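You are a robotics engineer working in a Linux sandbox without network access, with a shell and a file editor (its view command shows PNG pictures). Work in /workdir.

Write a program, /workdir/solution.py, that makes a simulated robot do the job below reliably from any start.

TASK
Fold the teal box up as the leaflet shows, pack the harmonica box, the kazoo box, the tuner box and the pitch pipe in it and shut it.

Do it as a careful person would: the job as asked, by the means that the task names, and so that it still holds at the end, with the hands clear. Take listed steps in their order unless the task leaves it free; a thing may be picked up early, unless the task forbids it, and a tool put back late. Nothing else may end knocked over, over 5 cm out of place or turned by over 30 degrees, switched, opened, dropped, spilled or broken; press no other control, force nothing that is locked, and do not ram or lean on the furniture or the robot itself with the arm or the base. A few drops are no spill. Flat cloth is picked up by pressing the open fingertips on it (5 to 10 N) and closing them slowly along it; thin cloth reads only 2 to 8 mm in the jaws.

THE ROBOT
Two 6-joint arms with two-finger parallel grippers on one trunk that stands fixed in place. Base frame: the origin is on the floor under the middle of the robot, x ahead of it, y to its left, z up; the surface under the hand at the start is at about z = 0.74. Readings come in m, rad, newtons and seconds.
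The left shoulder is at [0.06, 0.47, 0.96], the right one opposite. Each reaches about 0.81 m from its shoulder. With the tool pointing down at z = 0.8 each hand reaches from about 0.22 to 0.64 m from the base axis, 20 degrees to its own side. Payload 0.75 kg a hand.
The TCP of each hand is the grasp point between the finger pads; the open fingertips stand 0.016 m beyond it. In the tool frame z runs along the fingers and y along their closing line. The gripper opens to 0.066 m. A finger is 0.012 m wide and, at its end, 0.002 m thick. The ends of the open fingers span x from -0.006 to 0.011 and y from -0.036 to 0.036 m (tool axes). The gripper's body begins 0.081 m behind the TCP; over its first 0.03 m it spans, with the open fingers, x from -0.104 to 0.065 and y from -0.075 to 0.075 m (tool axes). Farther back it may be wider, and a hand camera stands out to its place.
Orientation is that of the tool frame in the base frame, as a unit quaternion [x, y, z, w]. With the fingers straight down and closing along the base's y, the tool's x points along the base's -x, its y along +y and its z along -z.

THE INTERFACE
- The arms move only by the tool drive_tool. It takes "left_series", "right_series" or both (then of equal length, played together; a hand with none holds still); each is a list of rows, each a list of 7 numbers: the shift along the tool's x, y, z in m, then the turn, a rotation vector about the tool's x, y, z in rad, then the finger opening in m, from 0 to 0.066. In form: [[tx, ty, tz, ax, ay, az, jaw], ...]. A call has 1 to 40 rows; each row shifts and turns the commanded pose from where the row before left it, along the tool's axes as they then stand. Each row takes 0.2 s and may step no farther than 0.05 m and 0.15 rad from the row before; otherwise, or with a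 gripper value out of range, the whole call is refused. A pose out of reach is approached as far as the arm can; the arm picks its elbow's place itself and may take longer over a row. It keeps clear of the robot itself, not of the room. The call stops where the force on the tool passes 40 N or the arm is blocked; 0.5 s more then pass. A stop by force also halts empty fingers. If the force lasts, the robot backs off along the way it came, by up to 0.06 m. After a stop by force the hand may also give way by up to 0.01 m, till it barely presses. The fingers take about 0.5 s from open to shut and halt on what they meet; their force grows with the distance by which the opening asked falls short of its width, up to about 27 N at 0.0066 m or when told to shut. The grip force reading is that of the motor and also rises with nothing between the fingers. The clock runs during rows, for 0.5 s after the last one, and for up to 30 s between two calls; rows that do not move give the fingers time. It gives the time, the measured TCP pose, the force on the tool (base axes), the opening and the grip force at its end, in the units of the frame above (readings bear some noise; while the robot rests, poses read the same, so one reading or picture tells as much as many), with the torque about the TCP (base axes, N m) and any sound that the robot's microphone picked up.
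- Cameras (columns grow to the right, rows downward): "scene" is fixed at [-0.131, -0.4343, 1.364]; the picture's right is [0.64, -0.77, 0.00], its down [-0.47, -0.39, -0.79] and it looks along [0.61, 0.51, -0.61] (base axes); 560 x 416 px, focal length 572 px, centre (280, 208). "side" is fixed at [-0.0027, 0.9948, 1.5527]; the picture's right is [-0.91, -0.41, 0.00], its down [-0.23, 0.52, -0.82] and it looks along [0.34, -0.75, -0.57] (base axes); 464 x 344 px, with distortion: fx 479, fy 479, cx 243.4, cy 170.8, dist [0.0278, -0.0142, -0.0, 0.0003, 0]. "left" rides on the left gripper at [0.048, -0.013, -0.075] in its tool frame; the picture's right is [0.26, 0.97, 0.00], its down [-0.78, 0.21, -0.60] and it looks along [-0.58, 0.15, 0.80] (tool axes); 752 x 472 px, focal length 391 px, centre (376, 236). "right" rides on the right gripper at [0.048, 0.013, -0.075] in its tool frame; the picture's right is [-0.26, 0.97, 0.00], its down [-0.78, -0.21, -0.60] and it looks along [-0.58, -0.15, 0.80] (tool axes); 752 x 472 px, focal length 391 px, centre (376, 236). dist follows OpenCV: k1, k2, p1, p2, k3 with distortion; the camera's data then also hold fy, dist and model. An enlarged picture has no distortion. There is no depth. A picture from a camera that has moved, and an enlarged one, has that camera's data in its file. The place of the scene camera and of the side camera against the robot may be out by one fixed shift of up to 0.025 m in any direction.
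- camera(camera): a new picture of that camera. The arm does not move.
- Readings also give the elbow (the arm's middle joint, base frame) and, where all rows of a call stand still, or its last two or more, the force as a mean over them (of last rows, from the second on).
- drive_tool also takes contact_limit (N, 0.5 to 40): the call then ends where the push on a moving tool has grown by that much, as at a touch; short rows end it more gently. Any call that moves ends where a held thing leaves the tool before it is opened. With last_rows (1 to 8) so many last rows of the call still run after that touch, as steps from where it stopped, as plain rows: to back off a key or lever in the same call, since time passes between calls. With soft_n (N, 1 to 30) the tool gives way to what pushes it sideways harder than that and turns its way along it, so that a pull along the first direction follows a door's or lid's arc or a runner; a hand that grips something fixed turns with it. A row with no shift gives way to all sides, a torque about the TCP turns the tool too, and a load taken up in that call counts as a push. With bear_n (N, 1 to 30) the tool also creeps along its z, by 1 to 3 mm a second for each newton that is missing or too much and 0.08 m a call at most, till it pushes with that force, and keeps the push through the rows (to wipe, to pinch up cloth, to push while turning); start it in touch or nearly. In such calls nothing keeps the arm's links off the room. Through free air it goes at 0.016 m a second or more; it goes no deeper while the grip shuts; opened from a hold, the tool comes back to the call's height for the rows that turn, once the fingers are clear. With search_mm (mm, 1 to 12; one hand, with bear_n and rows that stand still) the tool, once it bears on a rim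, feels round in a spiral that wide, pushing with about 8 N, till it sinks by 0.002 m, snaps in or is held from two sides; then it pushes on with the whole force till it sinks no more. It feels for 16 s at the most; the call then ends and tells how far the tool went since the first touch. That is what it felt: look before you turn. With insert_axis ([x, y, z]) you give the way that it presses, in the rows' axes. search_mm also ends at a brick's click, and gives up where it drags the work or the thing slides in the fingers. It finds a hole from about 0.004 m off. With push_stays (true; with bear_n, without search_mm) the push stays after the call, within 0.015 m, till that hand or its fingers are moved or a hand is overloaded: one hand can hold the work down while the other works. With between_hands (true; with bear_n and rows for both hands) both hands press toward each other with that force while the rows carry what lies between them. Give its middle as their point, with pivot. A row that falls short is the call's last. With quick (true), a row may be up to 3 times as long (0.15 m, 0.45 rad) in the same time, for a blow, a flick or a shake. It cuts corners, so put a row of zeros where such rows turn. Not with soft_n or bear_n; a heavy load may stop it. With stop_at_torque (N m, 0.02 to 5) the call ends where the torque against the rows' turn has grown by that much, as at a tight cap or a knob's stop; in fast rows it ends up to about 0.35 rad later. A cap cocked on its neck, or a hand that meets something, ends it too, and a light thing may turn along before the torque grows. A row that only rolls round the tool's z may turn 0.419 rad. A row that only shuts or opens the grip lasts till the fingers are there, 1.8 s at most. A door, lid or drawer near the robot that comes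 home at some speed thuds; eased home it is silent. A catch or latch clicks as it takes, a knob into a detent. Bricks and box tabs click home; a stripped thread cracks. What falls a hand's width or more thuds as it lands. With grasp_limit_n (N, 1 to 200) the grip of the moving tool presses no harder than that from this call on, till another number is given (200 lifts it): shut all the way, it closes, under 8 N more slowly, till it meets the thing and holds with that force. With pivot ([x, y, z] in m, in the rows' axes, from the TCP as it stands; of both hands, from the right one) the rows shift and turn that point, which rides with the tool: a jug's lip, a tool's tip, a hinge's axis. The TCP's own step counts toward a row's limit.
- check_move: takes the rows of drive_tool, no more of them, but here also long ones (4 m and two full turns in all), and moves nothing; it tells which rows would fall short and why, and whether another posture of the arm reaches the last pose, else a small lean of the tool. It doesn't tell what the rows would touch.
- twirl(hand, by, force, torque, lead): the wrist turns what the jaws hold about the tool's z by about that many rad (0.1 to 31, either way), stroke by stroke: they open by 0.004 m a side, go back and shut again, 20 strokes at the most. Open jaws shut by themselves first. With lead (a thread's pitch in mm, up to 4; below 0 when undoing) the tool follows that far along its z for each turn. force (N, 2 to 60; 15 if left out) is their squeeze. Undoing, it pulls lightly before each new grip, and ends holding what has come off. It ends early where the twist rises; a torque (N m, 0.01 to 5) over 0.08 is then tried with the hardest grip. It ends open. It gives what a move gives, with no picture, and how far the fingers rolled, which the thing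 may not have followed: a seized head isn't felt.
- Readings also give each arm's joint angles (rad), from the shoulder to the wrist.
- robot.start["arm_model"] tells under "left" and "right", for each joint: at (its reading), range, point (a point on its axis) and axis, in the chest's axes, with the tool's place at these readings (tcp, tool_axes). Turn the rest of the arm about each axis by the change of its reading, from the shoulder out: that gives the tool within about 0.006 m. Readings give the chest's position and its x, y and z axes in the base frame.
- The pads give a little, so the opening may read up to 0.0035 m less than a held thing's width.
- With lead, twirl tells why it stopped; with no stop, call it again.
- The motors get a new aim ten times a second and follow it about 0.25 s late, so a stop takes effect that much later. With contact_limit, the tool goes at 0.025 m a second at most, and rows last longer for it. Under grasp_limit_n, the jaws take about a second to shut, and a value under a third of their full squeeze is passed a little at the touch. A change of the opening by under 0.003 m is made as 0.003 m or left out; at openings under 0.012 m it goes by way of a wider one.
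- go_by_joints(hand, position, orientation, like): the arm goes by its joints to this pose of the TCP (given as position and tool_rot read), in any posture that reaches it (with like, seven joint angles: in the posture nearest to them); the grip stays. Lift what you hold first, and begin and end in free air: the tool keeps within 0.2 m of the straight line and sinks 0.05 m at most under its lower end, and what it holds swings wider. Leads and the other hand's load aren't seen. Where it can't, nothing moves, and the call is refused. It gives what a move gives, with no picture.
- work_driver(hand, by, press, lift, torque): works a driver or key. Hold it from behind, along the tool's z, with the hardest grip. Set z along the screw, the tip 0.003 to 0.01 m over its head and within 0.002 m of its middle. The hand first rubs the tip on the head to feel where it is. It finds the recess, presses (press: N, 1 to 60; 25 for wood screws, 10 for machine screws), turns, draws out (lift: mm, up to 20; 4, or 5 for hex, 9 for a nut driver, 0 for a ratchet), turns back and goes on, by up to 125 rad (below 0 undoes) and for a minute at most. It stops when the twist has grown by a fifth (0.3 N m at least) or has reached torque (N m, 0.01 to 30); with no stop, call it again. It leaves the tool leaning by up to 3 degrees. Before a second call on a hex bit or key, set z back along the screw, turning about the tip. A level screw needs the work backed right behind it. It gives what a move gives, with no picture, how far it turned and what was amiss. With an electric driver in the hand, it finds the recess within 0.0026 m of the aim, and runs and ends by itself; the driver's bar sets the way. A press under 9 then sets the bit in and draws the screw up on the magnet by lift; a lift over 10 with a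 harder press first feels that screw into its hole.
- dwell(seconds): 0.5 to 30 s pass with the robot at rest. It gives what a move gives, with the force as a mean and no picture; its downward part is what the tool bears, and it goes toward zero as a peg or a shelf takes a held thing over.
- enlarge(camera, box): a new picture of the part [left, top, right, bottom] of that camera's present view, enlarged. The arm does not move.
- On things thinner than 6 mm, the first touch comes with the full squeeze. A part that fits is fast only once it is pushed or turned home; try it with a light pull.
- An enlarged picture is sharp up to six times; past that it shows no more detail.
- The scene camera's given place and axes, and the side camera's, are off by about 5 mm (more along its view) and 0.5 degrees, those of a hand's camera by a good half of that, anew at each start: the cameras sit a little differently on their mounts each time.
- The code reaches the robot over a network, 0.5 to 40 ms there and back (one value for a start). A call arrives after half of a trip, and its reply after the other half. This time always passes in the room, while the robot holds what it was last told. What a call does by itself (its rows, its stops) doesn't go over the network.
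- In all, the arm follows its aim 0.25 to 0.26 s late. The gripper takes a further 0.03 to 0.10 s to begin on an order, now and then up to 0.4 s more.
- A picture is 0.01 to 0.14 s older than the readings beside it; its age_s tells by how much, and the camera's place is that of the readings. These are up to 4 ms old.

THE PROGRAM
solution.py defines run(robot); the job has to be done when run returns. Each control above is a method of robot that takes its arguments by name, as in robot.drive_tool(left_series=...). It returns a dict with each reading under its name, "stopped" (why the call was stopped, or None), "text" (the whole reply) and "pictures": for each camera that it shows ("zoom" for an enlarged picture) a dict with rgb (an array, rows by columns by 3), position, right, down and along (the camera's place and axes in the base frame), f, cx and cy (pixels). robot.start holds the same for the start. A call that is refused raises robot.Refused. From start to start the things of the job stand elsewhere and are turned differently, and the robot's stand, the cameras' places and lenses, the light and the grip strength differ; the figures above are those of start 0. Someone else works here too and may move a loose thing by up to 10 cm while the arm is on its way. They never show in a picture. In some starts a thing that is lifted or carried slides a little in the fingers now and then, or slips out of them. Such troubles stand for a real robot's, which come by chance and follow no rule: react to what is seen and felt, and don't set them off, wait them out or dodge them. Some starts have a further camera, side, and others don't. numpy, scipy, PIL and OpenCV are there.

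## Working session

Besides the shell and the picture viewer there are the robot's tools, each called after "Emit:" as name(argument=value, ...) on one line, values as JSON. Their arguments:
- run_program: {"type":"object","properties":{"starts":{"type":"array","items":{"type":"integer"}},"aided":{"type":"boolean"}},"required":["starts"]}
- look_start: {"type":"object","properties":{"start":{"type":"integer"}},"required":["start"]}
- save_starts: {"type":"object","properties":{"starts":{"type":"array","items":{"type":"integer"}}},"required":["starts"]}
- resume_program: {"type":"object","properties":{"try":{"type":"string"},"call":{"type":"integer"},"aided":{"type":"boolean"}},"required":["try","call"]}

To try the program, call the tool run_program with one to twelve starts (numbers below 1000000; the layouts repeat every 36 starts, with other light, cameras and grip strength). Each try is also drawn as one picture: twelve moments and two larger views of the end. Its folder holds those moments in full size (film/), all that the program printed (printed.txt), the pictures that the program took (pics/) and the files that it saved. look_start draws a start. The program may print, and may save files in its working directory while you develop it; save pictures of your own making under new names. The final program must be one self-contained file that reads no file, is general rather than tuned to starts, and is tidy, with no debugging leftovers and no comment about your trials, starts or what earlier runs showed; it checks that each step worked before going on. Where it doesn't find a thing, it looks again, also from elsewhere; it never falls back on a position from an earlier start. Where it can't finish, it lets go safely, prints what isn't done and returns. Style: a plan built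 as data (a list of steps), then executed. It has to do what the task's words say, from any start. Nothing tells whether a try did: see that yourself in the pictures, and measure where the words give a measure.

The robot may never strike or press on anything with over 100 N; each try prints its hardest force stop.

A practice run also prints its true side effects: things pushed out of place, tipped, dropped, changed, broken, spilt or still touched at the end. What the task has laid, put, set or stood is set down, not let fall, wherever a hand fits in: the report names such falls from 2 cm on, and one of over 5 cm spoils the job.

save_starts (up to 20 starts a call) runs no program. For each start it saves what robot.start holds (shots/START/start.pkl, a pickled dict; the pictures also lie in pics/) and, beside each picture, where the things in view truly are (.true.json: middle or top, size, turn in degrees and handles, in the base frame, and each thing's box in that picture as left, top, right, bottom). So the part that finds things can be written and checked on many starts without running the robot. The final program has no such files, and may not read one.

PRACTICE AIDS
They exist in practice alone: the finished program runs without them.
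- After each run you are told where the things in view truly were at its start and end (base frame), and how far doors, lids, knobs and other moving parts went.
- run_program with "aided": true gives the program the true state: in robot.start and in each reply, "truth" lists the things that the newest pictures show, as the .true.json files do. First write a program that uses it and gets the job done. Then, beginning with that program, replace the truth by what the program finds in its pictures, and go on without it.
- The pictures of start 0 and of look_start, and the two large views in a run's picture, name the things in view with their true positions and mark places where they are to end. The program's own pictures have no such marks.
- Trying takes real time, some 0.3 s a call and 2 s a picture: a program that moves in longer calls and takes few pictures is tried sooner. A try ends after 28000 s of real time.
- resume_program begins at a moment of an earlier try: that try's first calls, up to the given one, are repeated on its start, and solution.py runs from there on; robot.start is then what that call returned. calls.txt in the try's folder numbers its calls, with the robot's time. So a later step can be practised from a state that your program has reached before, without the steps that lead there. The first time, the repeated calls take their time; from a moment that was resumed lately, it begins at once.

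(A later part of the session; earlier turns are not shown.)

```bash
cd /workdir && sed -n 520,860p job.py
```

```text
        up, x = axes(np.interp(a, [-8, 70], [87, tilt]), min(a, 145))
        R = box.R @ np.array([sx * x, np.cross(-up, sx * x), -up]).T
        up, out = axes(tilt, a)
        return tcp(box.at(*([sx * 96.5, -73.3, 1.5 + higher] + 29 * up + 35 * out)), R), R, gap / 1000

    for goal in (155, 160, 165, None):
        job.inspect('left', (sx * 85, -85, 25), name, wall, height=100, heading=-60)
        box, start, side = job.box, job.angle(name), job.angle(wall)
        if start > 68:
            return job.park('left')
        if goal is None:
            raise Failed('the %s springs back' % name)
        job.park('left')
        hold(job, 'right', box.at(-sx * 70, -165), 10)
        job.go('left', on(start, 36, 45))
        job.move('left', on(start, 36, 24))
        job.settle('left')
        job.move('left', on(start, 36, -3), on(start, 36), on(start, 0), on(start, 0), on(start, 0, 4), grasp_limit_n=200)
        job.move('left', *[on(a, 0, 4) for a in np.linspace(start, goal, 24)])
        job.state('  swung', 'gap %.1f' % job.gap('left'))  #D
        rest = rest_after(goal)
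        job.move('left', *[on(a, 0, 4) for a in np.linspace(goal, rest, 10)])
        job.move('left', on(rest, 0), on(rest, 26), on(rest, 26), on(rest, 26, 45))
        job.park('left')
        job.rise('right')
        job.park('right')
        job.stir()
        job.expect({name: (rest - 5, 12)})


def front_section(wall, top, inner, r):
    """Outer face of the front wall, the wall top and the inner wall up to r, in the front's section."""
    p, points = np.array([0, 1.5]), []
    for angle, length in ((wall, 48.1), (wall + top, 6.9), (wall + top + inner, r)):
        along, out = np.array([-cos(angle), sin(angle)]), np.array([-sin(angle), -cos(angle)])
        points += [p + 1.5 * out + u * length * along for u in np.linspace(0, 1, 25)]
        p = p + length * along
    return np.array(points)


def push_front_over(job, box, wall, top):
    """The right fingertips take the front up and over while the left hand holds the floor down."""
    F, leaning = box.sub(-62, -76.5, 90), box.R @ Rx(-25) @ Rz(-90) @ DOWN

    def anchor(z, push=0, pace=None):
        return tcp(box.at(-45, 15, z), leaning), leaning, 0, -push * UP, pace

    def on(u, z, tilt, push=(0, 0), corner=1):
        R = F.R @ Rz(-12) @ Ry(-tilt) @ Rz(180) @ DOWN
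        return F.at(u, 0, z) - R @ [0.002 + 0.005 * corner, 0, 0.016], R, 0, F.R @ [push[0], 0, -push[1]]

    def under(wall, top, inner, depth, tilt, inward=0, down=0):
        total = wall + top + inner
        slope, corner = min(180 - total, 73 + tilt), np.sign(180 - tilt - total)
        spot = front_section(wall, top, inner, 46.8)[-1] - (depth + 5 - 5 * corner) * np.array([cos(slope), sin(slope)])
        return on(*spot, tilt, (inward, down), corner)

    def follow(keys):
        for pair in zip(keys, keys[1:]):
            job.move('right', *[under(*key) for key in between(pair, 6)])
            job.state('  up %d,%d' % tuple(pair[1][:2]))  #D

    job.go('left', anchor(90))
    job.move('left', anchor(11))
    job.settle('left')
    job.move('left', anchor(4, pace=0.004), anchor(4, 20))
    if top > 50:
        def upright(a, clear=0):
            spot = front_section(a, 0, 0, 0)[19] - [clear, 0]
            return on(*spot, 35, (4 * (clear == 0), 0))
        job.go('right', on(-70, 60, 35))
        job.move('right', upright(wall - 14, 20))
        job.settle('right')
        job.move('right', *[upright(a) for a in np.linspace(wall - 14, 89, 12)])
        return
    job.go('right', on(front_section(wall, top, 0, 46.8)[-1, 0] - 14, 70 + wall, 25))
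    while True:
        edge = front_section(wall, top, 0, 46.8)[-1]
        depth = min(20, edge[1] - 6)
        job.move('right', on(edge[0] - 14, edge[1] - depth, 25))
        job.settle('right')
        first = (wall, top, 0, depth, 25, 0, 0)
        job.move('right', under(*first))
        if depth > 17:
            break
        follow([first, (wall + 14, top + 19, 9, depth, 28, 2, -2), (42, top + 18, 8, depth, 30, 2, -1), (16, top + 2, 0, depth, 25, 0, 0)])
        wall, top = 15, top + 2
        job.move('right', on(*(front_section(wall, top, 0, 46.8)[-1] - [20, depth]), 25))
    more = next((more for more in range(0, 12, 2) if job.can('right', [under(89, 86, 10, depth, 40 + more)], 0.02)), 12)
    follow([first, (wall + 26, top + 16, 6, depth, 32, 4, -1), (88, top + 16, 6, depth, 45, 4, 0),
            (88, max(55, top + 20), 9, depth, 43 + more / 2, 3, 4), (89, 86, 10, depth, 40 + more, 1, 8)])


def curl_inner_wall(job, box):
    """The left hand takes the front over from the right one, rolls the inner wall down and squeezes it home."""
    fork = Fork(job, box.sub(62, -76.5, 90), 1)

    def on(inner, lean, clear, down, higher=0):
        P = front_section(90, 90, inner, 30)
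        d = (P - P[-1]).T
        depth, width = np.array([sin(lean), cos(lean)]) @ d, np.array([-cos(lean), sin(lean)]) @ d
        span = (width - TAPER * depth)[depth >= -1].max()
        return fork.mark(1, P[-1, 0], P[-1, 1] + higher, lean, span + max(clear, 0), span + clear, (0, down))

    def astride(lean, gap, z, jaw, down=0):
        depth = (51 - z) / cos(lean) - gap * sin(lean)
        return fork.mark(1, -1.5 + (gap + TAPER * depth) * cos(lean) - depth * sin(lean), z, lean, gap, jaw, (0, down))

    keys = [(8, -6, 8, 0), (18, -4, 5, 7), (32, 0, -2, 8), (52, 9, -4, 6)]
    fork.move(STILL, (box.at(-30, 45, 85),), (box.at(62, 45, 90),), (box.at(62, 20, 100), fork.mark(0, 0, 0, 5, 0)[1], 0.04))
    fork.move(on(*keys[0], 35), on(*keys[0], 14))
    job.settle('left')
    fork.move(on(*keys[0]), *[on(*key) for key in between(keys[:3], 5)], grasp_limit_n=200)
    job.state('  taken', 'gap %.1f' % job.gap('left'))  #D
    job.rise('right', 0.012)
    job.move('right', (job.arm['right'].target()[0] + box.R @ [-0.02, -0.07, 0.04],))
    job.park('right')
    fork.move(*[on(*key) for key in between(keys[2:], 5)])
    for _ in range(5):
        job.state('  curl', 'gap %.1f' % job.gap('left'))  #D
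        gap = job.gap('left')
        if gap < 12:
            break
        fork.move(astride(16, gap + 3, 8, gap + 3), astride(16, gap + 3, 8, gap + 3))
        fork.move(*[astride(16 - 11 * u, max(9, gap - 12 * u), 8 + 4 * u, 0) for u in np.linspace(0, 1, 7)])
    fork.move(astride(5, job.gap('left'), 10, 0), astride(16, job.gap('left'), 8, 0, 6))
    p, R = job.arm['left'].target()
    fork.move((p, R, 0.016, np.zeros(3)), (p, R, 0.03), (p, R, 0.05), (p + 0.07 * UP, fork.mark(0, 0, 0, 0, 0)[1]))


def front_state(wall, inner, sides, ears):
    return {'front wall': wall, 'inner wall': inner, 'left side': sides, 'right side': sides, 'left front ear': ears, 'right front ear': ears}


FRONT_SHUT = front_state((90, 2), (179, 3), (89, 2), (90, 1))
FRONT_AJAR = [front_state((wall, 12), (inner, 15), (80, 5), (79, 6)) for wall, inner in ((20, 20), (45, 45), (45, 85))]


def close_front(job):
    job.inspect('left', (0, -115, 20), 'front wall', 'inner wall', height=110, heading=0)
    box, wall, top = job.box, job.angle('front wall'), job.angle('inner wall')
    if wall > 82 and top > 168:
        return
    job.expect(FRONT_AJAR[1])
    push_front_over(job, box, wall, top)
    curl_inner_wall(job, box)
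    job.stir()
    job.tell('left', (0, -80, 30), 130, FRONT_SHUT, *FRONT_AJAR)
    job.inspect('left', (0, -75, 30), 'front wall', height=110, heading=0)
    if job.angle('front wall') < 82 or job.angle('inner wall') < 168:
        raise Failed('the inner wall is not in its slots')


def seat_tabs(job):
    """Press the wall top flat, which drives the tabs home."""
    box = job.box
    R = box.R @ Rz(-90) @ DOWN

    def on(x, z, push=0, pace=None):
        return tcp(box.at(x, -72.5, z), R), R, 0, -push * UP, pace
    for x in (53, -53):
        job.go('left', on(x, 80))
        job.move('left', on(x, 59))
        job.settle('left')
        job.move('left', on(x, 51, pace=0.004), on(x, 51, 30), on(x, 51, 30))
        job.state('  pressed', 'tip %s F %s' % (box.local(job.tip('left')).round(1), job.last['left_ft_force']))  #D
        job.rise('left', 0.03)
    job.stir(0.001)
    job.inspect('left', (0, -75, 30), 'front wall', height=110, heading=0)
    if job.angle('front wall') < 82:
        raise Failed('the front wall has sprung open')


def pin(job, box, x):
    """The right fingertips hold the box down by its wall top."""
    R = box.R @ Rz(75) @ Ry(-40) @ DOWN

    def on(z, push=0, pace=None):
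        return box.at(x, -73, z) - R @ [0.007, 0, 0.016], R, 0, -push * UP, pace
    job.go('right', on(91))
    job.move('right', on(59))
    job.settle('right')
    job.move('right', on(51, pace=0.004), on(51, 15))
    job.state('  pinned', 'tip %s F %s' % (box.local(job.tip('right')).round(1), job.last['right_ft_force']))  #D


def unpin(job):
    job.rise('right', 0.06)
    job.park('right')


def sweep_ear(job, sx):
    """Push a back ear round with the shut fingertips."""
    name = SIDE[sx] + 'back ear'

    def on(a, z=33, clear=0):
        along, out = np.array([-sx * sin(a), cos(a)]), np.array([sx * cos(a), sin(a)])
        R = box.R @ DOWN
        return tcp(box.at(*(np.array([96.5 * sx, 73.3]) + 38 * along + (12 + clear) * out), z), R), R, 0

    for goal in (166, 170, 174, None):
        job.inspect('left', (sx * 85, 80, 25), name, height=100, heading=-60)
        box, start = job.box, job.angle(name)
        if start > 81:
            return
        if goal is None:
            raise Failed('the %s springs back' % name)
        pin(job, box, 20)
        job.go('left', on(start, 85, 7))
        job.move('left', on(start, 56, 7))
        job.settle('left')
        job.move('left', on(start, 33, 7), *[on(a) for a in np.linspace(start, goal, 2 + int((goal - start) / 9))])
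        job.state('  swept')  #D
        job.move('left', *[on(a) for a in np.linspace(goal, 82, 8)], on(82, 85))
        unpin(job)
        job.stir()
        job.expect({name: (86, 10)})


# ---- the back and the lid ----

def back_section(wall, lid, flap, r, off=1.5):
    """A point r along the flap, off from its middle toward its outer face, in the box's y and z."""
    def along(a):
        return np.array([cos(a), sin(a)])
    return [76.5, 1.5] + 48 * along(wall) + 143 * along(wall + lid) + r * along(wall + lid + flap) + off * along(wall + lid + flap - 90)


def raise_back(job):
    """Lift the lid by its flap, then get the fingertips under it and push the back wall upright."""
    job.inspect('left', (0, 250, 20), 'lid flap', height=110, heading=0)
    box, flap = job.box, job.angle('lid flap')
    fork, R = Fork(job, box.sub(0, 0, -90), -1), box.R @ Rx(-50) @ Rz(-90) @ DOWN

    def on(wall, lid, bent, gap, r=20):
        y, z = back_section(wall, lid, bent, r, 0)
        return fork.mark(0, -y, z, wall + lid + bent - 90, gap)

    def under(wall, radius, push=0):
        P = box.at(10, 76.5 + radius * cos(wall), 1.5 + radius * sin(wall))
        return P - R @ [-0.005, 0, 0.016], R, 0, box.R @ [0, -push * sin(wall), push * cos(wall)]

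    pin(job, box, 10)
    y, held = back_section(0, 0, flap, 22, 0)[0], max(flap, 58)
    job.go('left', fork.mark(0, -y, 90, -25, 50))
    fork.move(fork.mark(0, -y, 55, -25, 50))
    job.settle('left')
    fork.move(fork.mark(0, 3 - y, 22, -25, 50))
    fork.move(on(0, 0, held, 0), on(0, 0, held, 0), grasp_limit_n=200)
    keys = [(0, 0, held), (22, 8, flap), (62, 6, flap - 10), (24, 0, flap)]
    fork.move(*[on(*key, 0) for key in between(keys[:3], 6)], holding=True)
    job.state('  lifted', 'gap %.1f' % job.gap('left'))  #D
    fork.move(*[on(*key, 0) for key in between(keys[2:], 6)], on(24, 0, flap, 45), on(24, 0, flap, 45), on(24, 0, flap, 45, 70))
    job.state('  lowered')  #D
    job.go('left', under(32, 270))
    job.move('left', under(12, 215), under(12, 170))
    job.move('left', *[under(*key) for key in between([(12, 170, 0), (50, 170, 2), (96, 168, 2)], 6)])
    job.state('  upright')  #D
    job.move('left', *[under(*key) for key in between([(96, 168, 2), (30, 170, 0)], 8)], under(30, 240))
    job.park('left')
    unpin(job)
    job.stir()
    job.expect({'back wall': (33, 8), 'lid': (1, 4)})
    job.inspect('right', (0, 60, 30), 'back wall', height=130)
    if job.angle('back wall') < 15:
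        raise Failed('the back wall has not risen')


def lid_state(wall, lid, flap):
    return {'back wall': wall, 'lid': lid, 'lid flap': flap}


LID_SHUT = lid_state((88, 3), (92, 4), (87, 3))
LID_AJAR = [lid_state((wall, 10), (lid, 12), (flap, 10)) for wall, lid, flap in ((45, 10, 55), (45, 40, 62), (70, 50, 62), (85, 75, 90))]


def shut_lid(job):
    """The left hand brings the lid over; the right one bends the flap in and presses the lid home."""
    job.inspect('right', (0, 60, 30), 'back wall', 'lid', height=130)
    job.park('right')
    box, wall, lid, flap, x = job.box, job.angle('back wall') - 8, job.angle('lid'), job.angle('lid flap'), -20
    R, across = box.R @ Rx(40) @ DOWN, np.array([cos(40), sin(40)])

    def left(P, push=(0, 0, 0), pace=None, tilt=40, jaw=0.06):
        Q = box.R @ Rx(-tilt) @ Rz(90) @ DOWN
        return tcp(box.at(*P), Q), Q, jaw, box.R @ push, pace

    def on_lid(wall, lid, clear=0):
        a = wall + lid
        tilt = np.interp(a, [100, 140], [55, 48])
        spot = back_section(wall, lid, 0, -28, 1.5 + 5 * abs(cos(a - tilt)) + clear)
        return left((38, *spot), 2 * np.array([0, -sin(a), cos(a)]), None, tilt, 0)

    def right(middle, push=(0, 0)):
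        return tcp(box.at(x, *middle), R), R, 0.031, box.R @ [0, *push]

    def astride(lid, bent, inward=0, down=0, clear=0):
        return right(back_section(90, lid, bent, 19) + 16.5 * across + clear * np.array([-sin(40), cos(40)]), (inward, -down))

    def tuck(keys, more=0):
        job.both(*zip(*[(left((x, 82 - more, 42), (0, -key[2], 0)), astride(*key)) for key in between(keys, 4)]))
        job.state('  tuck', 'left %.1f miss %s' % (box.local(job.tip('left'))[1], (1000 * box.R.T @ (job.arm['right'].target()[0] - job.arm['right'].pose()[0])).round(1)))  #D
        return 1000 * (job.arm['right'].pose()[0] - job.arm['right'].target()[0])[2]

    def pressing(y, z, gap, down):
        Q = box.R @ Rx(22) @ DOWN
        return tcp(box.at(x, y, z), Q, 1, gap / 1000), Q, gap / 1000, -down * UP, 0.005

    def bring_over():
        pin(job, box, 20)
        start = on_lid(wall, lid)
        job.go('left', (start[0] + box.R @ [0, 0.05, 0.09], *start[1:3]))
        job.move('left', (start[0] + box.R @ [0, 0.03, 0],), start)
        keys = [(wall, lid), (max(wall, 60), lid + 4), (90, min(lid + 10, 53)), (90, 53)]
        job.move('left', *[on_lid(*key) for key in between(keys, 5)])
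        job.state('  over')  #D
        job.move('right', STILL, (job.arm['right'].target()[0] + box.R @ [0, -0.04, 0.025],), right((-130, 130)), astride(54, flap, clear=18))
        job.settle('right')
        job.move('right', astride(54, flap), astride(55, flap + 8, 0, 1), astride(56, flap + 16, 1, 2))
        job.state('  both')  #D
        job.move('left', on_lid(90, 54, 20), left((35, 70, 140)), left((20, 110, 80)), left((x, 100, 42)))

    def tuck_flap():
        tuck([(56, flap + 16, 1, 2), (60, 92, 4, 3), (66, 118, 6, 3)])
        more = np.clip(box.local(job.tip('left'))[1] - 83, 0, 8)
        for _ in range(3):
            if tuck([(66, 118, 6, 3), (76, 114, 6, 3), (81, 104, 5, 3)], more) < 5:
                break
            more += 3
            tuck([(78, 110, 5, 3), (66, 118, 6, 2)], more)
        job.both([left((x, 82, 42))], [pressing(-37, 75, 31, 2), pressing(-38, 75, 46, 2), *[pressing(-39, 75, 62, 2)] * 2])
        job.state('  opened')  #D

    tucked = wall + lid > 152
    if tucked:
        job.go('left', left((x, 110, 110)))
        job.move('left', left((x, 100, 42)))
    else:
        job.expect(LID_AJAR[1])
        bring_over()
    job.settle('left')
```

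```bash
cd /workdir && sed -n 860,1120p job.py; cat dev.py
```

```text
    job.settle('left')
    job.move('left', left((x, 82, 42), pace=0.006))
    job.state('  behind')  #D
    if tucked:
        job.go('right', pressing(-39, 100, 62, 0))
    else:
        tuck_flap()
    job.both([left((x, 82, 42), pace=0.001), left((x, 79, 42), (0, -2, 0), 0.001)], [pressing(-42, 51, 62, 8)])
    job.state('  pressed', 'tip %s' % box.local(job.tip('right', 1)).round(1))  #D
    job.move('left', left((x, 100, 42)), left((0, 110, 100)))
    job.rise('right', 0.06)
    job.park('left', 'right')
    job.stir()
    job.expect({'left lid wing': (91, 3), 'right lid wing': (91, 3)})
    job.tell('left', (0, 20, 50), 200, LID_SHUT, *LID_AJAR)
    job.park('left')
    job.inspect('right', (0, 0, 30), 'lid', height=180)
    job.park('right')
    if job.angle('back wall') + job.angle('lid') < 175:
        raise Failed('the lid stands open')


# ---- the goods ----

# Width, length and height in mm, the colour to go by, the place in the box, and how far the hand may lean there.
GOODS = {'harmonica box': ((34, 108, 23), hue_score(0, 18), (53, 2), 33),
         'kazoo box': ((30, 100, 22), hue_score(57, 14), (7, 2), 33),
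         'tuner box': ((44, 62, 22), hue_score(220, 22), (-46, 30), 27),
         'pitch pipe': ((48, 48, 19), metal_score, (-46, -33), 18)}


def in_box(job, p):
    return (np.abs(job.box.local(p)[:2]) < [96, 76]).all()


def resting_at(job, p, yaw):
    """The frame of a thing that lies at p: on the board, in the box or on the table."""
    return Frame(p, yaw, TABLE + (0.003 if in_box(job, p) else 0.008 * (overlap(job, p[None]) > -5)))


def spot_good(job, name, views, near, radius, turns, cell):
    """Where a thing is in the views, or None."""
    size, score = GOODS[name][:2]
    solid, yaws = near.solid(*size), np.arange(-turns, turns + 1, 1500 * cell)
    if size[0] == size[1]:
        solid, yaws = near.all([(24 * cos(a), 24 * sin(a), size[2]) for a in range(0, 360, 15)]), [0]
    for view in views:
        for ground in (job.board.solid(300, 130, 8), job.box.solid(190, 150, 45)):
            view.paint(view.coloured_ground, ground, 1)
    shift, yaw, merit = match(views, [solid], score, near.at(0, 0, size[2]), radius, yaws, cell)
    found = resting_at(job, near.p + shift, near.yaw + yaw)
    job.report_good(name, found, merit, cell)  #D
    return found if merit > 0.3 else None


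def find_good(job, name):
    """Look over the board and round about it, then closely at the thing."""
    size = GOODS[name][0]
    for wide in (0, 1, 2):
        if wide or not job.goods.get(name):
            spots = [job.board.at(x, y) for x in (-90, 90) for y in ((-90, 90) if wide else (0,))] + [job.box.p] * (wide > 0)
            views = []
            for P in spots:
                job.gaze('right', P, 190 + 30 * wide, job.heading('right', P) + 50 * (wide > 1), -5)
                views.append(job.view('right'))
            middle = resting_at(job, job.board.p + (job.box.p - job.board.p) * 0.3 * (wide > 0), 0)
            found = [spot_good(job, name, some, middle, 0.2 + 0.07 * wide, 90, 0.004) for some in [views] + [[view] for view in views]]
            job.goods[name] = next((F for F in found if F), None)
        for _ in range(3):
            near = job.goods[name]
            if near is None:
                break
            heading = job.heading('right', near.p)
            near = Frame(near.p, heading - 90 if size[0] == size[1] else (near.yaw - heading + 160) % 180 - 160 + heading, near.p[2])
            job.gaze('right', near.at(0, 0, size[2]), 105, near.yaw + 90, -10)
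            view = job.view('right')
            found = spot_good(job, name, [view], near, 0.12, 90, 0.004)
            job.goods[name] = found = found and spot_good(job, name, [view], found, 0.012, 9, 0.001)
            if found and np.linalg.norm(found.p - near.p) < 0.02 and abs(found.yaw - near.yaw) < 20:
                return found
    raise Failed('cannot find the ' + name)


def astride_good(F, tilt, z=0, gap=0, pace=None):
    R = F.R @ Rx(tilt) @ Rz(90) @ DOWN
    return tcp(F.at(0, 0, 8 + z), R), R, min(66, gap) / 1000, None, pace


def over_wall(F):
    return 62 - 1000 * (F.p[2] - TABLE)


def least_tilt(job, F, spare=0.012):
    return next((tilt for tilt in range(0, 46, 3)
                 if job.can('right', [astride_good(F, tilt, z) for z in (0, over_wall(F))], spare)), None)


def grip_for(job, here):
    """The most upright grip that reaches a thing, turned against it if need be; gives its frame and tilt."""
    toward = np.sign(job.heading('right', here.p) - 90 - here.yaw)
    for spare in (0.012, 0.003):
        for skew, most in ((0, 30), (10, 33), (20, 45), (27, 45)):
            grip = here.sub(0, 0, toward * skew)
            tilt = least_tilt(job, grip, spare)
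            if tilt is not None and tilt <= most:
                return grip, tilt
    raise Failed('it is out of reach')


def take(job, size, grip, tilt):
    """Grip a thing and lift it; tells whether it is held."""
    wide = size[0] + (14 if in_box(job, grip.p) else 26)
    job.go('right', astride_good(grip, tilt, over_wall(grip), wide))
    job.move('right', astride_good(grip, tilt, 25, wide))
    job.settle('right')
    job.move('right', astride_good(grip, tilt, 0, wide, 0.012))
    if grip.local(job.tip('right'))[2] < size[2] - 5:
        job.move('right', *[astride_good(grip, tilt)] * 2, grasp_limit_n=200)
        job.state('  gripped', 'tilt %d gap %.1f grip %.0f' % (tilt, job.gap('right'), job.last['right_grip_force']))  #D
        if 15 < job.gap('right') < size[0] + 6:
            job.move('right', astride_good(grip, tilt, over_wall(grip)), holding=True)
            return job.gap('right') > 15
    job.move('right', astride_good(grip, tilt, 4, wide), astride_good(grip, tilt, over_wall(grip), wide))
    return False


def set_down(job, there, tilt):
    """Lower what is held and let go of it, unless it is lost on the way."""
    job.move('right', astride_good(there, tilt, 28), holding=True)
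    job.settle('right')
    job.move('right', astride_good(there, tilt, 5, 0, 0.012), astride_good(there, tilt, 0, 0, 0.003), holding=True)
    loose = job.gap('right') + 7
    job.move('right', *[astride_good(there, tilt, 0, loose)] * 2, astride_good(there, tilt, 25, loose, 0.012),
             astride_good(there, tilt, over_wall(there) + 10, loose))


def place_in_box(job, name):
    there = job.box.sub(*GOODS[name][2], 0)
    return Frame(there.p, there.yaw, TABLE + 0.003)


def lies_right(job, name, found):
    size, there = GOODS[name][0], place_in_box(job, name)
    off, turned = np.abs(there.local(found.p)), abs((found.yaw - there.yaw + 90) % 180 - 90) * (size[0] != size[1])
    return off[0] + size[1] / 2 * sin(turned) < 13 and off[1] < 10


def pack(job, name):
    """Bring a thing to its place in the box; one that lies far away is first set down nearer."""
    size, _, _, steepest = GOODS[name]
    for attempt in range(6):
        here = find_good(job, name)
        if lies_right(job, name, here) or (attempt > 2 and in_box(job, here.p)):
            return
        grip, tilt = grip_for(job, here)
        there, needed = place_in_box(job, name), least_tilt(job, place_in_box(job, name), 0.004)
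        if needed is None:
            raise Failed('the box is out of reach')
        direct = tilt <= steepest + 6 or attempt > 1 or name == 'harmonica box'
        if not direct:
            there = Frame(job.between_goods.p, job.heading('right', job.between_goods.p) - 90, job.between_goods.p[2])
        elif name == 'harmonica box' and not in_box(job, here.p):
            job.between_goods = here
        if not take(job, size, grip, max(tilt, needed - 4) if direct else tilt):
            continue
        tilt = max(needed, min(tilt, steepest)) if direct else tilt
        job.travel('right', astride_good(there, tilt, over_wall(there)), holding=True)
        if job.gap('right') < 15:
            job.goods[name] = resting_at(job, job.tip('right'), here.yaw)
            continue
        if direct:
            view = job.view('right')
            view.paint(view.open, there.solid(*size) + (job.tip('right') - there.at(0, 0, 8)), 0, 45)
            if not job.look('right', view=view) and attempt < 2:
                job.go('right', astride_good(grip, tilt, over_wall(grip)))
                set_down(job, grip, tilt)
                raise Failed('the box is not where it was')
            there = place_in_box(job, name)
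            job.move('right', astride_good(there, tilt, over_wall(there)), holding=True)
        set_down(job, there, tilt)
        job.goods[name] = there
    raise Failed('the %s does not get into the box' % name)


def check_goods(job):
    job.inspect('right', (0, 0, 20), height=130)
    for name in GOODS:
        found = spot_good(job, name, [job.shown_last], place_in_box(job, name), 0.06, 90, 0.003)
        if not (found and in_box(job, found.p)):
            pack(job, name)


# What is done, where the box has to stand for it, and how.
PLAN = [
    ('find the blank', None, find_blank),
    ('sight the left hand', None, calibrate, 'left'),
    ('sight the right hand', None, calibrate, 'right'),
    ('find the board', None, find_board),
    ('raise the left side', None, raise_side, -1),
    ('raise the right side', FOR_SIDE, raise_side, 1),
    ('turn the left front ear in', FOR_EARS, swing_ear, -1),
    ('turn the right front ear in', FOR_EARS, swing_ear, 1),
    ('bend the inner wall', None, bend_inner_wall),
    ('raise the front wall and roll the inner wall over', FOR_FRONT, close_front),
    ('press the tabs home', None, seat_tabs),
    ('turn the left back ear in', FOR_LID, sweep_ear, -1),
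    ('turn the right back ear in', None, sweep_ear, 1),
    ('fold the left wing', None, fold_wing, -1),
    ('fold the right wing', None, fold_wing, 1),
    ('fold the flap', None, fold_flap),
    ('raise the back wall', FOR_PACKING, raise_back),
    *[('pack the ' + name, None, pack, name) for name in GOODS],
    ('see that all is packed', None, check_goods),
    ('shut the lid', None, shut_lid)]
TRIES = 4


def let_go(job):
    """Open the hands a little, lift them clear and park them."""
    for hand in HANDS:
        try:
            if np.linalg.norm(job.arm[hand].pose()[0] - PARK[hand][0]) > 0.03:
                job.sync(hand)
                job.move(hand, *[(None, None, min(OPEN, job.gap(hand) / 1000 + 0.016))] * 2)
                job.rise(hand, max(0.01, TABLE + 0.15 - job.tip(hand)[2]))
                job.park(hand)
        except (Failed, Unreachable, job.robot.Refused) as trouble:
            print('The %s hand cannot go to its parking place: %s' % (hand, trouble))


def carry_out(job, place, step, *args):
    """Do one step; when it fails, clear the hands, find the box anew and try again."""
    for attempt in range(TRIES):
        try:
            if attempt and job.board:
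                job.stir(0.008)
                job.inspect('left', (0, -20, 20), height=170)
                job.park('left')
            if place:
                carry(job, *place)
            return step(job, *args)
        except (Failed, Unreachable, job.robot.Refused) as trouble:
            job.trouble(trouble)  #D
            let_go(job)
            if attempt == TRIES - 1:
                raise Failed(trouble)


def run(robot):
    job = Job(robot)
    for k, (what, place, step, *args) in enumerate(PLAN):
        try:
            carry_out(job, place, step, *args)
        except Failed as trouble:
            print('Could not %s: %s. Not done: %s.' % (what, trouble, '; '.join(entry[0] for entry in PLAN[k:])))
            return
    print('The box is folded, packed and shut.')
import pickle,os,traceback,time
_P=dict(kv.split('=') for kv in os.environ.get('PAR','').split())
def PAR(k,v): return float(_P.get(k,v))
LOG=open('log.txt','w')
def log(*a):
    print(*[np.round(x,3) if isinstance(x,(np.ndarray,float,np.floating)) else x for x in a],file=LOG); LOG.flush()
SH={'left side':'LS','right side':'RS','front wall':'FW','back wall':'BW','left front ear':'LF','right front ear':'RF','left back ear':'LB','right back ear':'RB','wall top':'WT','inner wall':'IW','lid':'LID','lid flap':'FL','left lid wing':'LW','right lid wing':'RW'}
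RESCUE=False
class Dev(Job):
    def __init__(s,robot):
        s.truth={}; s.cur=set(); s.seen={}; s.n=0; s.local=getattr(robot,'local',False) is True; s.rec=[]
        Job.__init__(s,robot)
    def note(s,r):
        for t in r.get('truth',[]): s.truth[t['name']]=t
        if 'truth' in r: s.cur={t['name'] for t in r['truth']}
        if r.get('pictures'): s.pics=r['pictures']
        if r['stopped']: log('   STOP',r['stopped'][:110])
        for l in r['text'].split('\n'):
            if l.startswith(('heard','TOUCH','CLICK')): log('   SOUND',l[:120])
        return Job.note(s,r)
    def cam(s,c):
        if not s.local: s.view(c)
    def view(s,c):
        v=Job.view(s,c); s.n+=1
        if s.local:
            v.crossings=lambda at,normal,reach:np.zeros((len(at),4)); return v
        s.rec.append(dict(camera=c,reply={k:x for k,x in s.last.items() if k not in('pictures','text')},picture={k:x for k,x in s.pics[c].items() if k!='rgb'},x=s.belief.x.copy(),P=s.belief.P.astype(np.float32)))
        return v
    def dump(s):
        if not s.local: pickle.dump(dict(rec=s.rec,gain=s.gain,start={k:x for k,x in s.robot.start.items() if k!='pictures'}),open('rec.pkl','wb'))
    def true_x(s):
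        x=s.belief.x.copy()
        if 'teal box' in s.cur: t=s.truth['teal box']; x[24:27]=[*t['centre'][:2],np.radians(t['yaw'])]
        for k,n in enumerate(CREASES):
            if 'teal box '+n in s.cur: x[27+k]=np.radians(s.truth['teal box '+n]['now'])
        return x
    def state(s,tag,extra=''):
        o=[]
        if 'teal box' in s.truth:
            t=s.truth['teal box']; at=np.array([t['centre'][0]*1000,t['centre'][1]*1000,t['yaw']])
            if np.abs(at-s.seen.get('at',0)).max()>2: s.seen['at']=at; o.append('box %d,%d,%d'%tuple(at))
            if t['tilt']: o.append('tilt%d'%t['tilt'])
        for k,v in SH.items():
            if 'teal box '+k in s.truth:
                a=s.truth['teal box '+k]['now']
                if abs(a-s.seen.get(v,0))>2.5: s.seen[v]=a; o.append('%s=%.0f'%(v,a))
        log('%.0f'%s.last['clock'],tag,*o,extra)
    def trouble(s,e): s.state('TROUBLE',' | '.join('%s:%d'%(f.name,f.lineno) for f in traceback.extract_tb(e.__traceback__)[1:])+' '+repr(e)[:300])
    def tell(s,*a):
        Job.tell(s,*a)
        if s.local: s.belief.x=s.true_x()
    def look(s,hand,*creases,view=None):
        if s.local: s.belief.x=s.true_x()
        ok=Job.look(s,hand,*creases,view=view); view,fit=s.shown
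        if s.local: s.belief.x=s.true_x(); s.belief.x[:24]=0; s.arm['left'].offset=s.arm['right'].offset=np.zeros(6)
        else: s.rec[-1].update(creases=creases,ok=ok)
        d=s.true_x()-s.belief.x if 'teal box' in s.cur else 0*fit.x; e=-np.degrees(d[27:41]); e[2]+=e[1]; e[1]=0; sd=np.degrees(np.sqrt(np.diag(fit.P))[27:41])
        arm=s.arm[hand]; G=np.zeros((3,47)); G[:,Belief.ARM[hand].start:Belief.ARM[hand].start+6]=arm.jacobian(arm.q)[2][:3]; G[:2,24:26]=-np.eye(2)
        s.state('look%d %s%s %d/%d'%(s.n,hand[0],'' if ok else ' BAD' if not fit.good else ' UNSEEN',fit.found.sum(),len(fit.found)),
            '| '+' '.join('%s=%.0f~%.1f'%(SH[c],s.angle(c),sd[CREASES.index(c)]) for c in creases)+' sd%.1f'%(1000*np.sqrt(np.diag(G@fit.P@G.T).max()))+
            (' err %.0f,%.0f,%.0f '%(-1000*d[24],-1000*d[25],-np.degrees(d[26]))+' '.join('%s%+.0f'%(SH[c],x) for c,x in zip(CREASES,e) if abs(x)>(2 if c in creases else 6)) if 'teal box' in s.cur and not s.local else ''))
        if RESCUE and ok and not s.local and 'teal box' in s.cur and s.last['clock']>60:
            for c in creases:
                k=CREASES.index(c)
                if abs(e[k])>7: log('   RESCUE',c); s.expect(c,s.angle(c)-e[k],2)
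        return ok
    def report_board(s):
        if 'goods board' in s.truth:
            t=s.truth['goods board']; log('board at',s.board.p[:2],s.board.yaw,'err',1000*(s.board.p[:2]-t['centre'][:2]),(s.board.yaw-t['yaw'])%180-90)
    def report_good(s,name,F,merit,cell):
        t=s.truth.get(name)
        log('   spot%d %s cell %d merit %.2f'%(s.n,name,cell*1000,merit),*(('err',(1000*(F.p[:2]-t['centre'][:2])).round(0),round((F.yaw-t['yaw'])%180-90),'z',t['centre'][2],'tilt',t['tilt']) if t else (F.p,F.yaw)))
_find_board,_spot_good=find_board,spot_good
def local_board(job):
    t=job.truth['goods board']; job.board=Frame(t['centre'],t['yaw']+90)
    for x in (-70,70): job.gaze('right',job.board.at(x,0),190,tilt=-5)
    job.park('right'); job.report_board()
def spot_good(job,name,views,near,*a):
    if not job.local: return _spot_good(job,name,views,near,*a)
    t=job.truth[name]; return resting_at(job,np.array(t['centre']),near.yaw if 'pipe' in name else near.yaw+(t['yaw']-near.yaw)%180-90)
def run(robot):
    job=Dev(robot); plan=list(enumerate(PLAN))
    if job.local and 'setup' in globals(): plan=setup(job,plan)
    try:
        for k,(what,place,step,*args) in plan[:int(PAR('last',LAST))+1]:
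            if job.local and step is find_board: step=local_board
            job.seen.clear(); job.state('== %d %s'%(k,what))
            carry_out(job,place,step,*args); job.dump()
        job.seen.clear(); job.state('== END')
    except Exception as e:
        log('FAILED',' | '.join('%s:%d'%(f.name,f.lineno) for f in traceback.extract_tb(e.__traceback__)),repr(e)[:400]); job.seen.clear(); job.state('== END')
    job.dump()
    for h in HANDS: log(h,1000*job.belief.x[Belief.ARM[h]].round(4))
LAST=99
```

```bash
cd /workdir && cat core.py; cat mk.sh batch.sh lg.sh
```

```text
import re

import numpy as np
from scipy.spatial.transform import Rotation as Rot

HANDS = ('left', 'right')
UP = np.array([0.0, 0.0, 1.0])
DOWN = np.diag([-1.0, 1.0, -1.0])
OPEN = 0.066
JOINTS = [0, 1, 3, 4, 5, 6]


def turn(v):
    v = np.asarray(v, float)
    a = np.sqrt(v @ v)
    if a < 1e-12:
        return np.eye(3)
    x, y, z = v / a
    K = np.array([[0, -z, y], [z, 0, -x], [-y, x, 0]])
    return np.eye(3) + np.sin(a) * K + (1 - np.cos(a)) * K @ K


def turn_of(R):
    return Rot.from_matrix(R).as_rotvec()


def unit(v):
    v = np.asarray(v, float)
    return v / np.linalg.norm(v)


def Rx(deg):
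    return turn([np.radians(deg), 0, 0])


def Ry(deg):
    return turn([0, np.radians(deg), 0])


def Rz(deg):
    return turn([0, 0, np.radians(deg)])


def halves(row):
    shift, spin = np.array(row[:3]) / 2, np.array(row[3:6]) / 2
    return [[float(x) for x in np.r_[t, spin, row[6]]] for t in (shift, turn(spin).T @ shift)]


class Unreachable(Exception):
    pass


class Arm:
    """Kinematics of one arm, and the aims that bring it to a pose in spite of its friction."""
    GIVE = np.array([6.5, 3.6, 4.2, 15, 15, 50]) / 1000
    MAX_REACH = 0.596

    def __init__(self, name, start):
        model, chest = start['arm_model'][name], np.array(start['chest position'])
        self.name = name
        self.q0 = np.array(model['at'])[JOINTS]
        self.points = np.array(model['point'])[JOINTS] + chest
        self.axes = np.array([unit(model['axis'][j]) for j in JOINTS])
        self.limits = np.array(model['range'])[JOINTS]
        self.p0 = np.array(model['tcp']) + chest
        self.R0 = Rot.from_matrix(np.array(model['tool_axes']).T).as_matrix()
        self.shoulder = self.points[1]
        elbow = self.chain(np.array([0, self.limits[1, 1] - 0.04, 0, 0, 0, 0]))[3][2] - self.shoulder
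        self.lowest_elbow = np.array([np.hypot(*elbow[:2]), elbow[2]])
        self.forearm = np.linalg.norm(self.points[4] - self.points[2])
        self.offset = np.zeros(6)
        self.q = self.q0.copy()
        self.goal = self.q0.copy()
        self.aim = self.fk(self.q0)
        self.sense = np.zeros(6)
        self.trim = np.zeros(6)
        self.push = np.zeros(3)
        self.jaw = self.jaw_sent = OPEN
        self.lost = False

    def chain(self, q):
        R, t, axes, points = np.eye(3), np.zeros(3), [], []
        for axis, point, angle in zip(self.axes, self.points, q - self.q0):
            axes.append(R @ axis)
            points.append(R @ point + t)
            r = turn(axis * angle)
            t, R = t + R @ (point - r @ point), R @ r
        return R @ self.p0 + t, R @ self.R0, np.array(axes), np.array(points)

    def fk(self, q):
        return self.chain(q)[:2]

    def jacobian(self, q):
        p, R, axes, points = self.chain(q)
        return p, R, np.vstack([np.cross(axes, p - points).T, axes.T])

    def ik(self, p, R, q):
        if np.linalg.norm(p - 0.2 * R[:, 2] - self.shoulder) > self.MAX_REACH:
            raise Unreachable('%s arm: too far' % self.name)
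        q = np.array(q, float)
        for _ in range(60):
            p1, R1, J = self.jacobian(q)
            e = np.r_[p - p1, turn_of(R @ R1.T)]
            if np.abs(e).max() < 2e-5:
                if (q < self.limits[:, 0] + 0.04).any() or (q > self.limits[:, 1] - 0.04).any():
                    raise Unreachable('%s arm: joint at its end %s' % (self.name, q.round(2)))
                return q
            d = np.linalg.solve(J.T @ J + 1e-6 * np.eye(6), J.T @ e)
            q += d * min(1, 0.3 / np.abs(d).max())
        raise Unreachable('%s arm: no posture' % self.name)

    def slack(self, wrist):
        """How much farther than this point the wrist could go."""
        d = wrist - self.shoulder
        d, elbow = np.array([np.hypot(*d[:2]), d[2]]), self.lowest_elbow
        far = self.MAX_REACH - np.hypot(*d)
        return min(far, self.forearm - np.hypot(*(d - elbow))) if d[1] * elbow[0] < elbow[1] * d[0] else far

    def posture(self, p, R):
        """Joint angles for a pose, elbow up and wrist unflipped."""
        d = (p - 0.2 * R[:, 2] - self.shoulder)[:2]
        heading = np.arctan2(d[1], d[0])
        seed = np.array([heading, 0.4, 1.2, 0, 1.5, 0])
        twist = Rot.from_matrix(self.fk(seed)[1].T @ R).as_quat()
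        seed[5] = (2 * np.arctan2(twist[2], twist[3]) * np.sign(self.axes[5] @ self.R0[:, 2]) + np.pi) % (2 * np.pi) - np.pi
        return self.ik(p, R, seed) - self.offset

    def pose(self):
        return self.fk(self.q + self.offset)

    def target(self):
        return self.fk(self.goal + self.offset)

    def lag(self, q):
        """Middle and half width of the band in which each joint comes to rest beside its aim."""
        p, R, axes, points = self.chain(q)
        masses = [(0.8, 0.3 * points[1] + 0.7 * points[2]), (0.9, points[3]), (0.7, p - 0.11 * R[:, 2])]
        load = sum(9.81 * m * np.linalg.norm((c - self.shoulder)[:2]) for m, c in masses)
        half = 0.00205 * load
        return np.array([0, 0.004 + half, 0.008, 0, 0, 0]), np.array([0.002, half, 0.008, 0.003, 0.004, 0.0035])

    def row(self, q, jaw, push):
        """The row that takes the joints on to q while the tool pushes with the force push."""
        self.sense = np.clip(self.sense + (q - self.goal) / 0.002, -1, 1)
        self.goal, self.jaw, self.push = q, jaw, push
        middle, half = self.lag(q)
        torque = self.jacobian(q)[2][:3].T @ push
        sense = self.sense.copy()
        sense[1:3] += (np.sign(torque) - sense)[1:3] * np.clip(-push[2] / 8, 0, 1)
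        aim = q - middle + half * sense + self.trim + self.GIVE * torque
        (p0, R0), (p1, R1) = self.aim, self.fk(aim)
        self.aim = p1, R1
        if abs(jaw - self.jaw_sent) >= 0.003 or jaw in (0, OPEN):
            self.jaw_sent = jaw
        return [float(x) for x in np.r_[R0.T @ (p1 - p0), turn_of(R0.T @ R1), self.jaw_sent]]


class Rig:
    def __init__(self, robot):
        self.robot = robot
        self.arm = {h: Arm(h, robot.start) for h in HANDS}
        self.note(robot.start)

    def note(self, reply):
        if 'clock' in reply:
            self.last = reply
            for h, arm in self.arm.items():
                arm.q = np.array(reply[h + '_joint angles'])[JOINTS]
        return reply

    def sync(self, hand, q=None):
        """Go by the joints, which also makes the commanded pose known again."""
        arm = self.arm[hand]
        q = arm.q if q is None else q
        p, R = arm.fk(q)
        self.note(self.robot.go_by_joints(hand=hand, position=p.tolist(), orientation=Rot.from_matrix(R).as_quat().tolist(),
                                          like=np.insert(q, 2, 0.0).tolist()))
        arm.aim, arm.goal, arm.trim, arm.push, arm.lost = (p, R), arm.q.copy(), np.zeros(6), np.zeros(3), False

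    def path(self, hand, marks, step=0.025):
        """Joint rows through marks, each (position, rotation, jaw, push); None keeps a value."""
        arm = self.arm[hand]
        (p0, R0), jaw0, push0, q, rows = arm.target(), arm.jaw, arm.push, arm.goal, []
        for mark in marks:
            mark = tuple(mark) + (None,) * (5 - len(mark))
            p, R, jaw, push, pace = (a if m is None else m for m, a in zip(mark, (p0, R0, jaw0, push0, step)))
            p, push, w = np.asarray(p, float), np.asarray(push, float), turn_of(R @ R0.T)
            n = max(1, int(np.ceil(max(np.linalg.norm(p - p0) / pace, np.linalg.norm(w) / min(0.1 if pace < 0.03 else 0.14, pace * 10),
                                       np.linalg.norm(push - push0) / 6))))
            for u in np.arange(1, n + 1) / n:
                q = arm.ik(p0 + (p - p0) * u, turn(w * u) @ R0, q + arm.offset) - arm.offset
                rows.append((q, jaw0 + (jaw - jaw0) * u, push0 + (push - push0) * u))
            p0, R0, jaw0, push0 = p, R, jaw, push
        return rows

    def play(self, paths, holding=False, **options):
        """Send rows to the hands; gives the reason if they were stopped."""
        n = max(len(rows) for rows in paths.values())
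        done = 0
        while done < n:
            before = {h: dict(vars(self.arm[h])) for h in paths}
            series, sent = {h + '_series': [] for h in paths}, []
            while done < n and len(sent) < 39:
                rows = {h: self.arm[h].row(*way[min(done, len(way) - 1)]) for h, way in paths.items()}
                long = any(np.linalg.norm(r[:3]) > 0.049 or np.linalg.norm(r[3:6]) > 0.149 for r in rows.values())
                for h, r in rows.items():
                    series[h + '_series'] += halves(r) if long else [r]
                done += 1
                sent += [done] * (1 + long)
            verdict = self.robot.check_move(**series)['text']
            if 'short' in verdict:
                for h in paths:
                    vars(self.arm[h]).update(before[h])
                raise Unreachable(verdict)
            stopped = self.note(self.robot.drive_tool(**series, **options))['stopped']
            if stopped:
                for h in paths:
                    arm = self.arm[h]
                    arm.aim = arm.fk(arm.q - arm.lag(arm.q)[0])
                    arm.goal, arm.trim, arm.push, arm.lost = arm.q.copy(), np.zeros(6), np.zeros(3), True
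                row = re.search(r'in row (\d+)', stopped)
                if holding or 'held thing' not in stopped or not row:
                    return stopped
                done = sent[int(row.group(1)) - 1]

    def move(self, hand, *marks, step=0.025, **options):
        return self.play({hand: self.path(hand, marks, step)}, **options)

    def travel(self, hand, mark, **options):
        """Go through free air, joint by joint, to a mark."""
        arm = self.arm[hand]
        if arm.lost:
            self.sync(hand)
        q0, q1 = arm.goal, arm.posture(*mark[:2])
        way = [arm.fk(q0 + (q1 - q0) * u) for u in np.linspace(0, 1, 11)]
        n = 1 + int(10 * max(max(np.linalg.norm(b[0] - a[0]) / 0.035, np.linalg.norm(turn_of(b[1] @ a[1].T)) / 0.11)
                             for a, b in zip(way, way[1:])))
        floor, rows = min(way[0][0][2], way[-1][0][2]), []
        for u in np.arange(1, n + 1) / n:
            q = q0 + (q1 - q0) * u
            p, R = arm.fk(q)
            rows.append((arm.ik(np.r_[p[:2], floor], R, q) if p[2] < floor - 0.001 else q, mark[2], np.zeros(3)))
        return self.play({hand: rows}, **options)

    def both(self, left, right, step=0.025):
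        return self.play({'left': self.path('left', left, step), 'right': self.path('right', right, step)})

    def settle(self, hand, tolerance=0.0012, tries=4):
        """Trim the aim till the free hand stands where it was sent."""
        arm = self.arm[hand]
        goal = arm.goal.copy()
        for _ in range(tries):
            miss = arm.target()[0] - arm.pose()[0]
            if np.linalg.norm(miss) < tolerance:
                break
            d = goal - arm.q
            d[:3] = np.linalg.solve(arm.jacobian(arm.q)[2][:3, :3], miss)
            d[3:] = 0
            middle, half = arm.lag(goal)
            onward = np.where(np.abs(d) > 0.0012, np.sign(d), arm.sense)
            arm.trim = np.clip(arm.trim + np.where(onward * arm.sense > 0, 0.9, 0.6) * d, -0.02, 0.02)
            arm.sense = onward
            self.play({hand: [(goal, arm.jaw, arm.push)]})
cat core.py see.py job.py dev.py exp.py > solution.py
[ -n "$1" ] && OMP_NUM_THREADS=1 OPENBLAS_NUM_THREADS=1 python3 lsim.py $1 ${2:-0}
true
# sh batch.sh "starts" : local runs, two at a time, logs in tmp/L<start>.txt
cp solution.py tmp/sol_batch.py
echo $1 | tr ' ' '\n' | xargs -P 2 -I{} sh -c 'W={} SOL=/workdir/tmp/sol_batch.py OMP_NUM_THREADS=1 OPENBLAS_NUM_THREADS=1 python3 lsim.py {} ${SEED:-0} > tmp/L{}.txt 2>&1'
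for s in $1; do echo "$s: $(grep -c STOP tmp/L$s.txt) stops; $(grep -h TOUCH tmp/L$s.txt | tr -d '\n' | sed 's/SOUND//g;s/  */ /g' | cut -c1-100) $(grep '^[0-9]* == ' tmp/L$s.txt | tail -2 | head -1 | cut -c1-32) $(grep FAILED tmp/L$s.txt | cut -c8-220)"; done
d=$(ls -d runs/* | tail -1); echo $d; cut -c1-${1:-190} $d/log.txt; tail -4 $d/printed.txt | cut -c1-300
```

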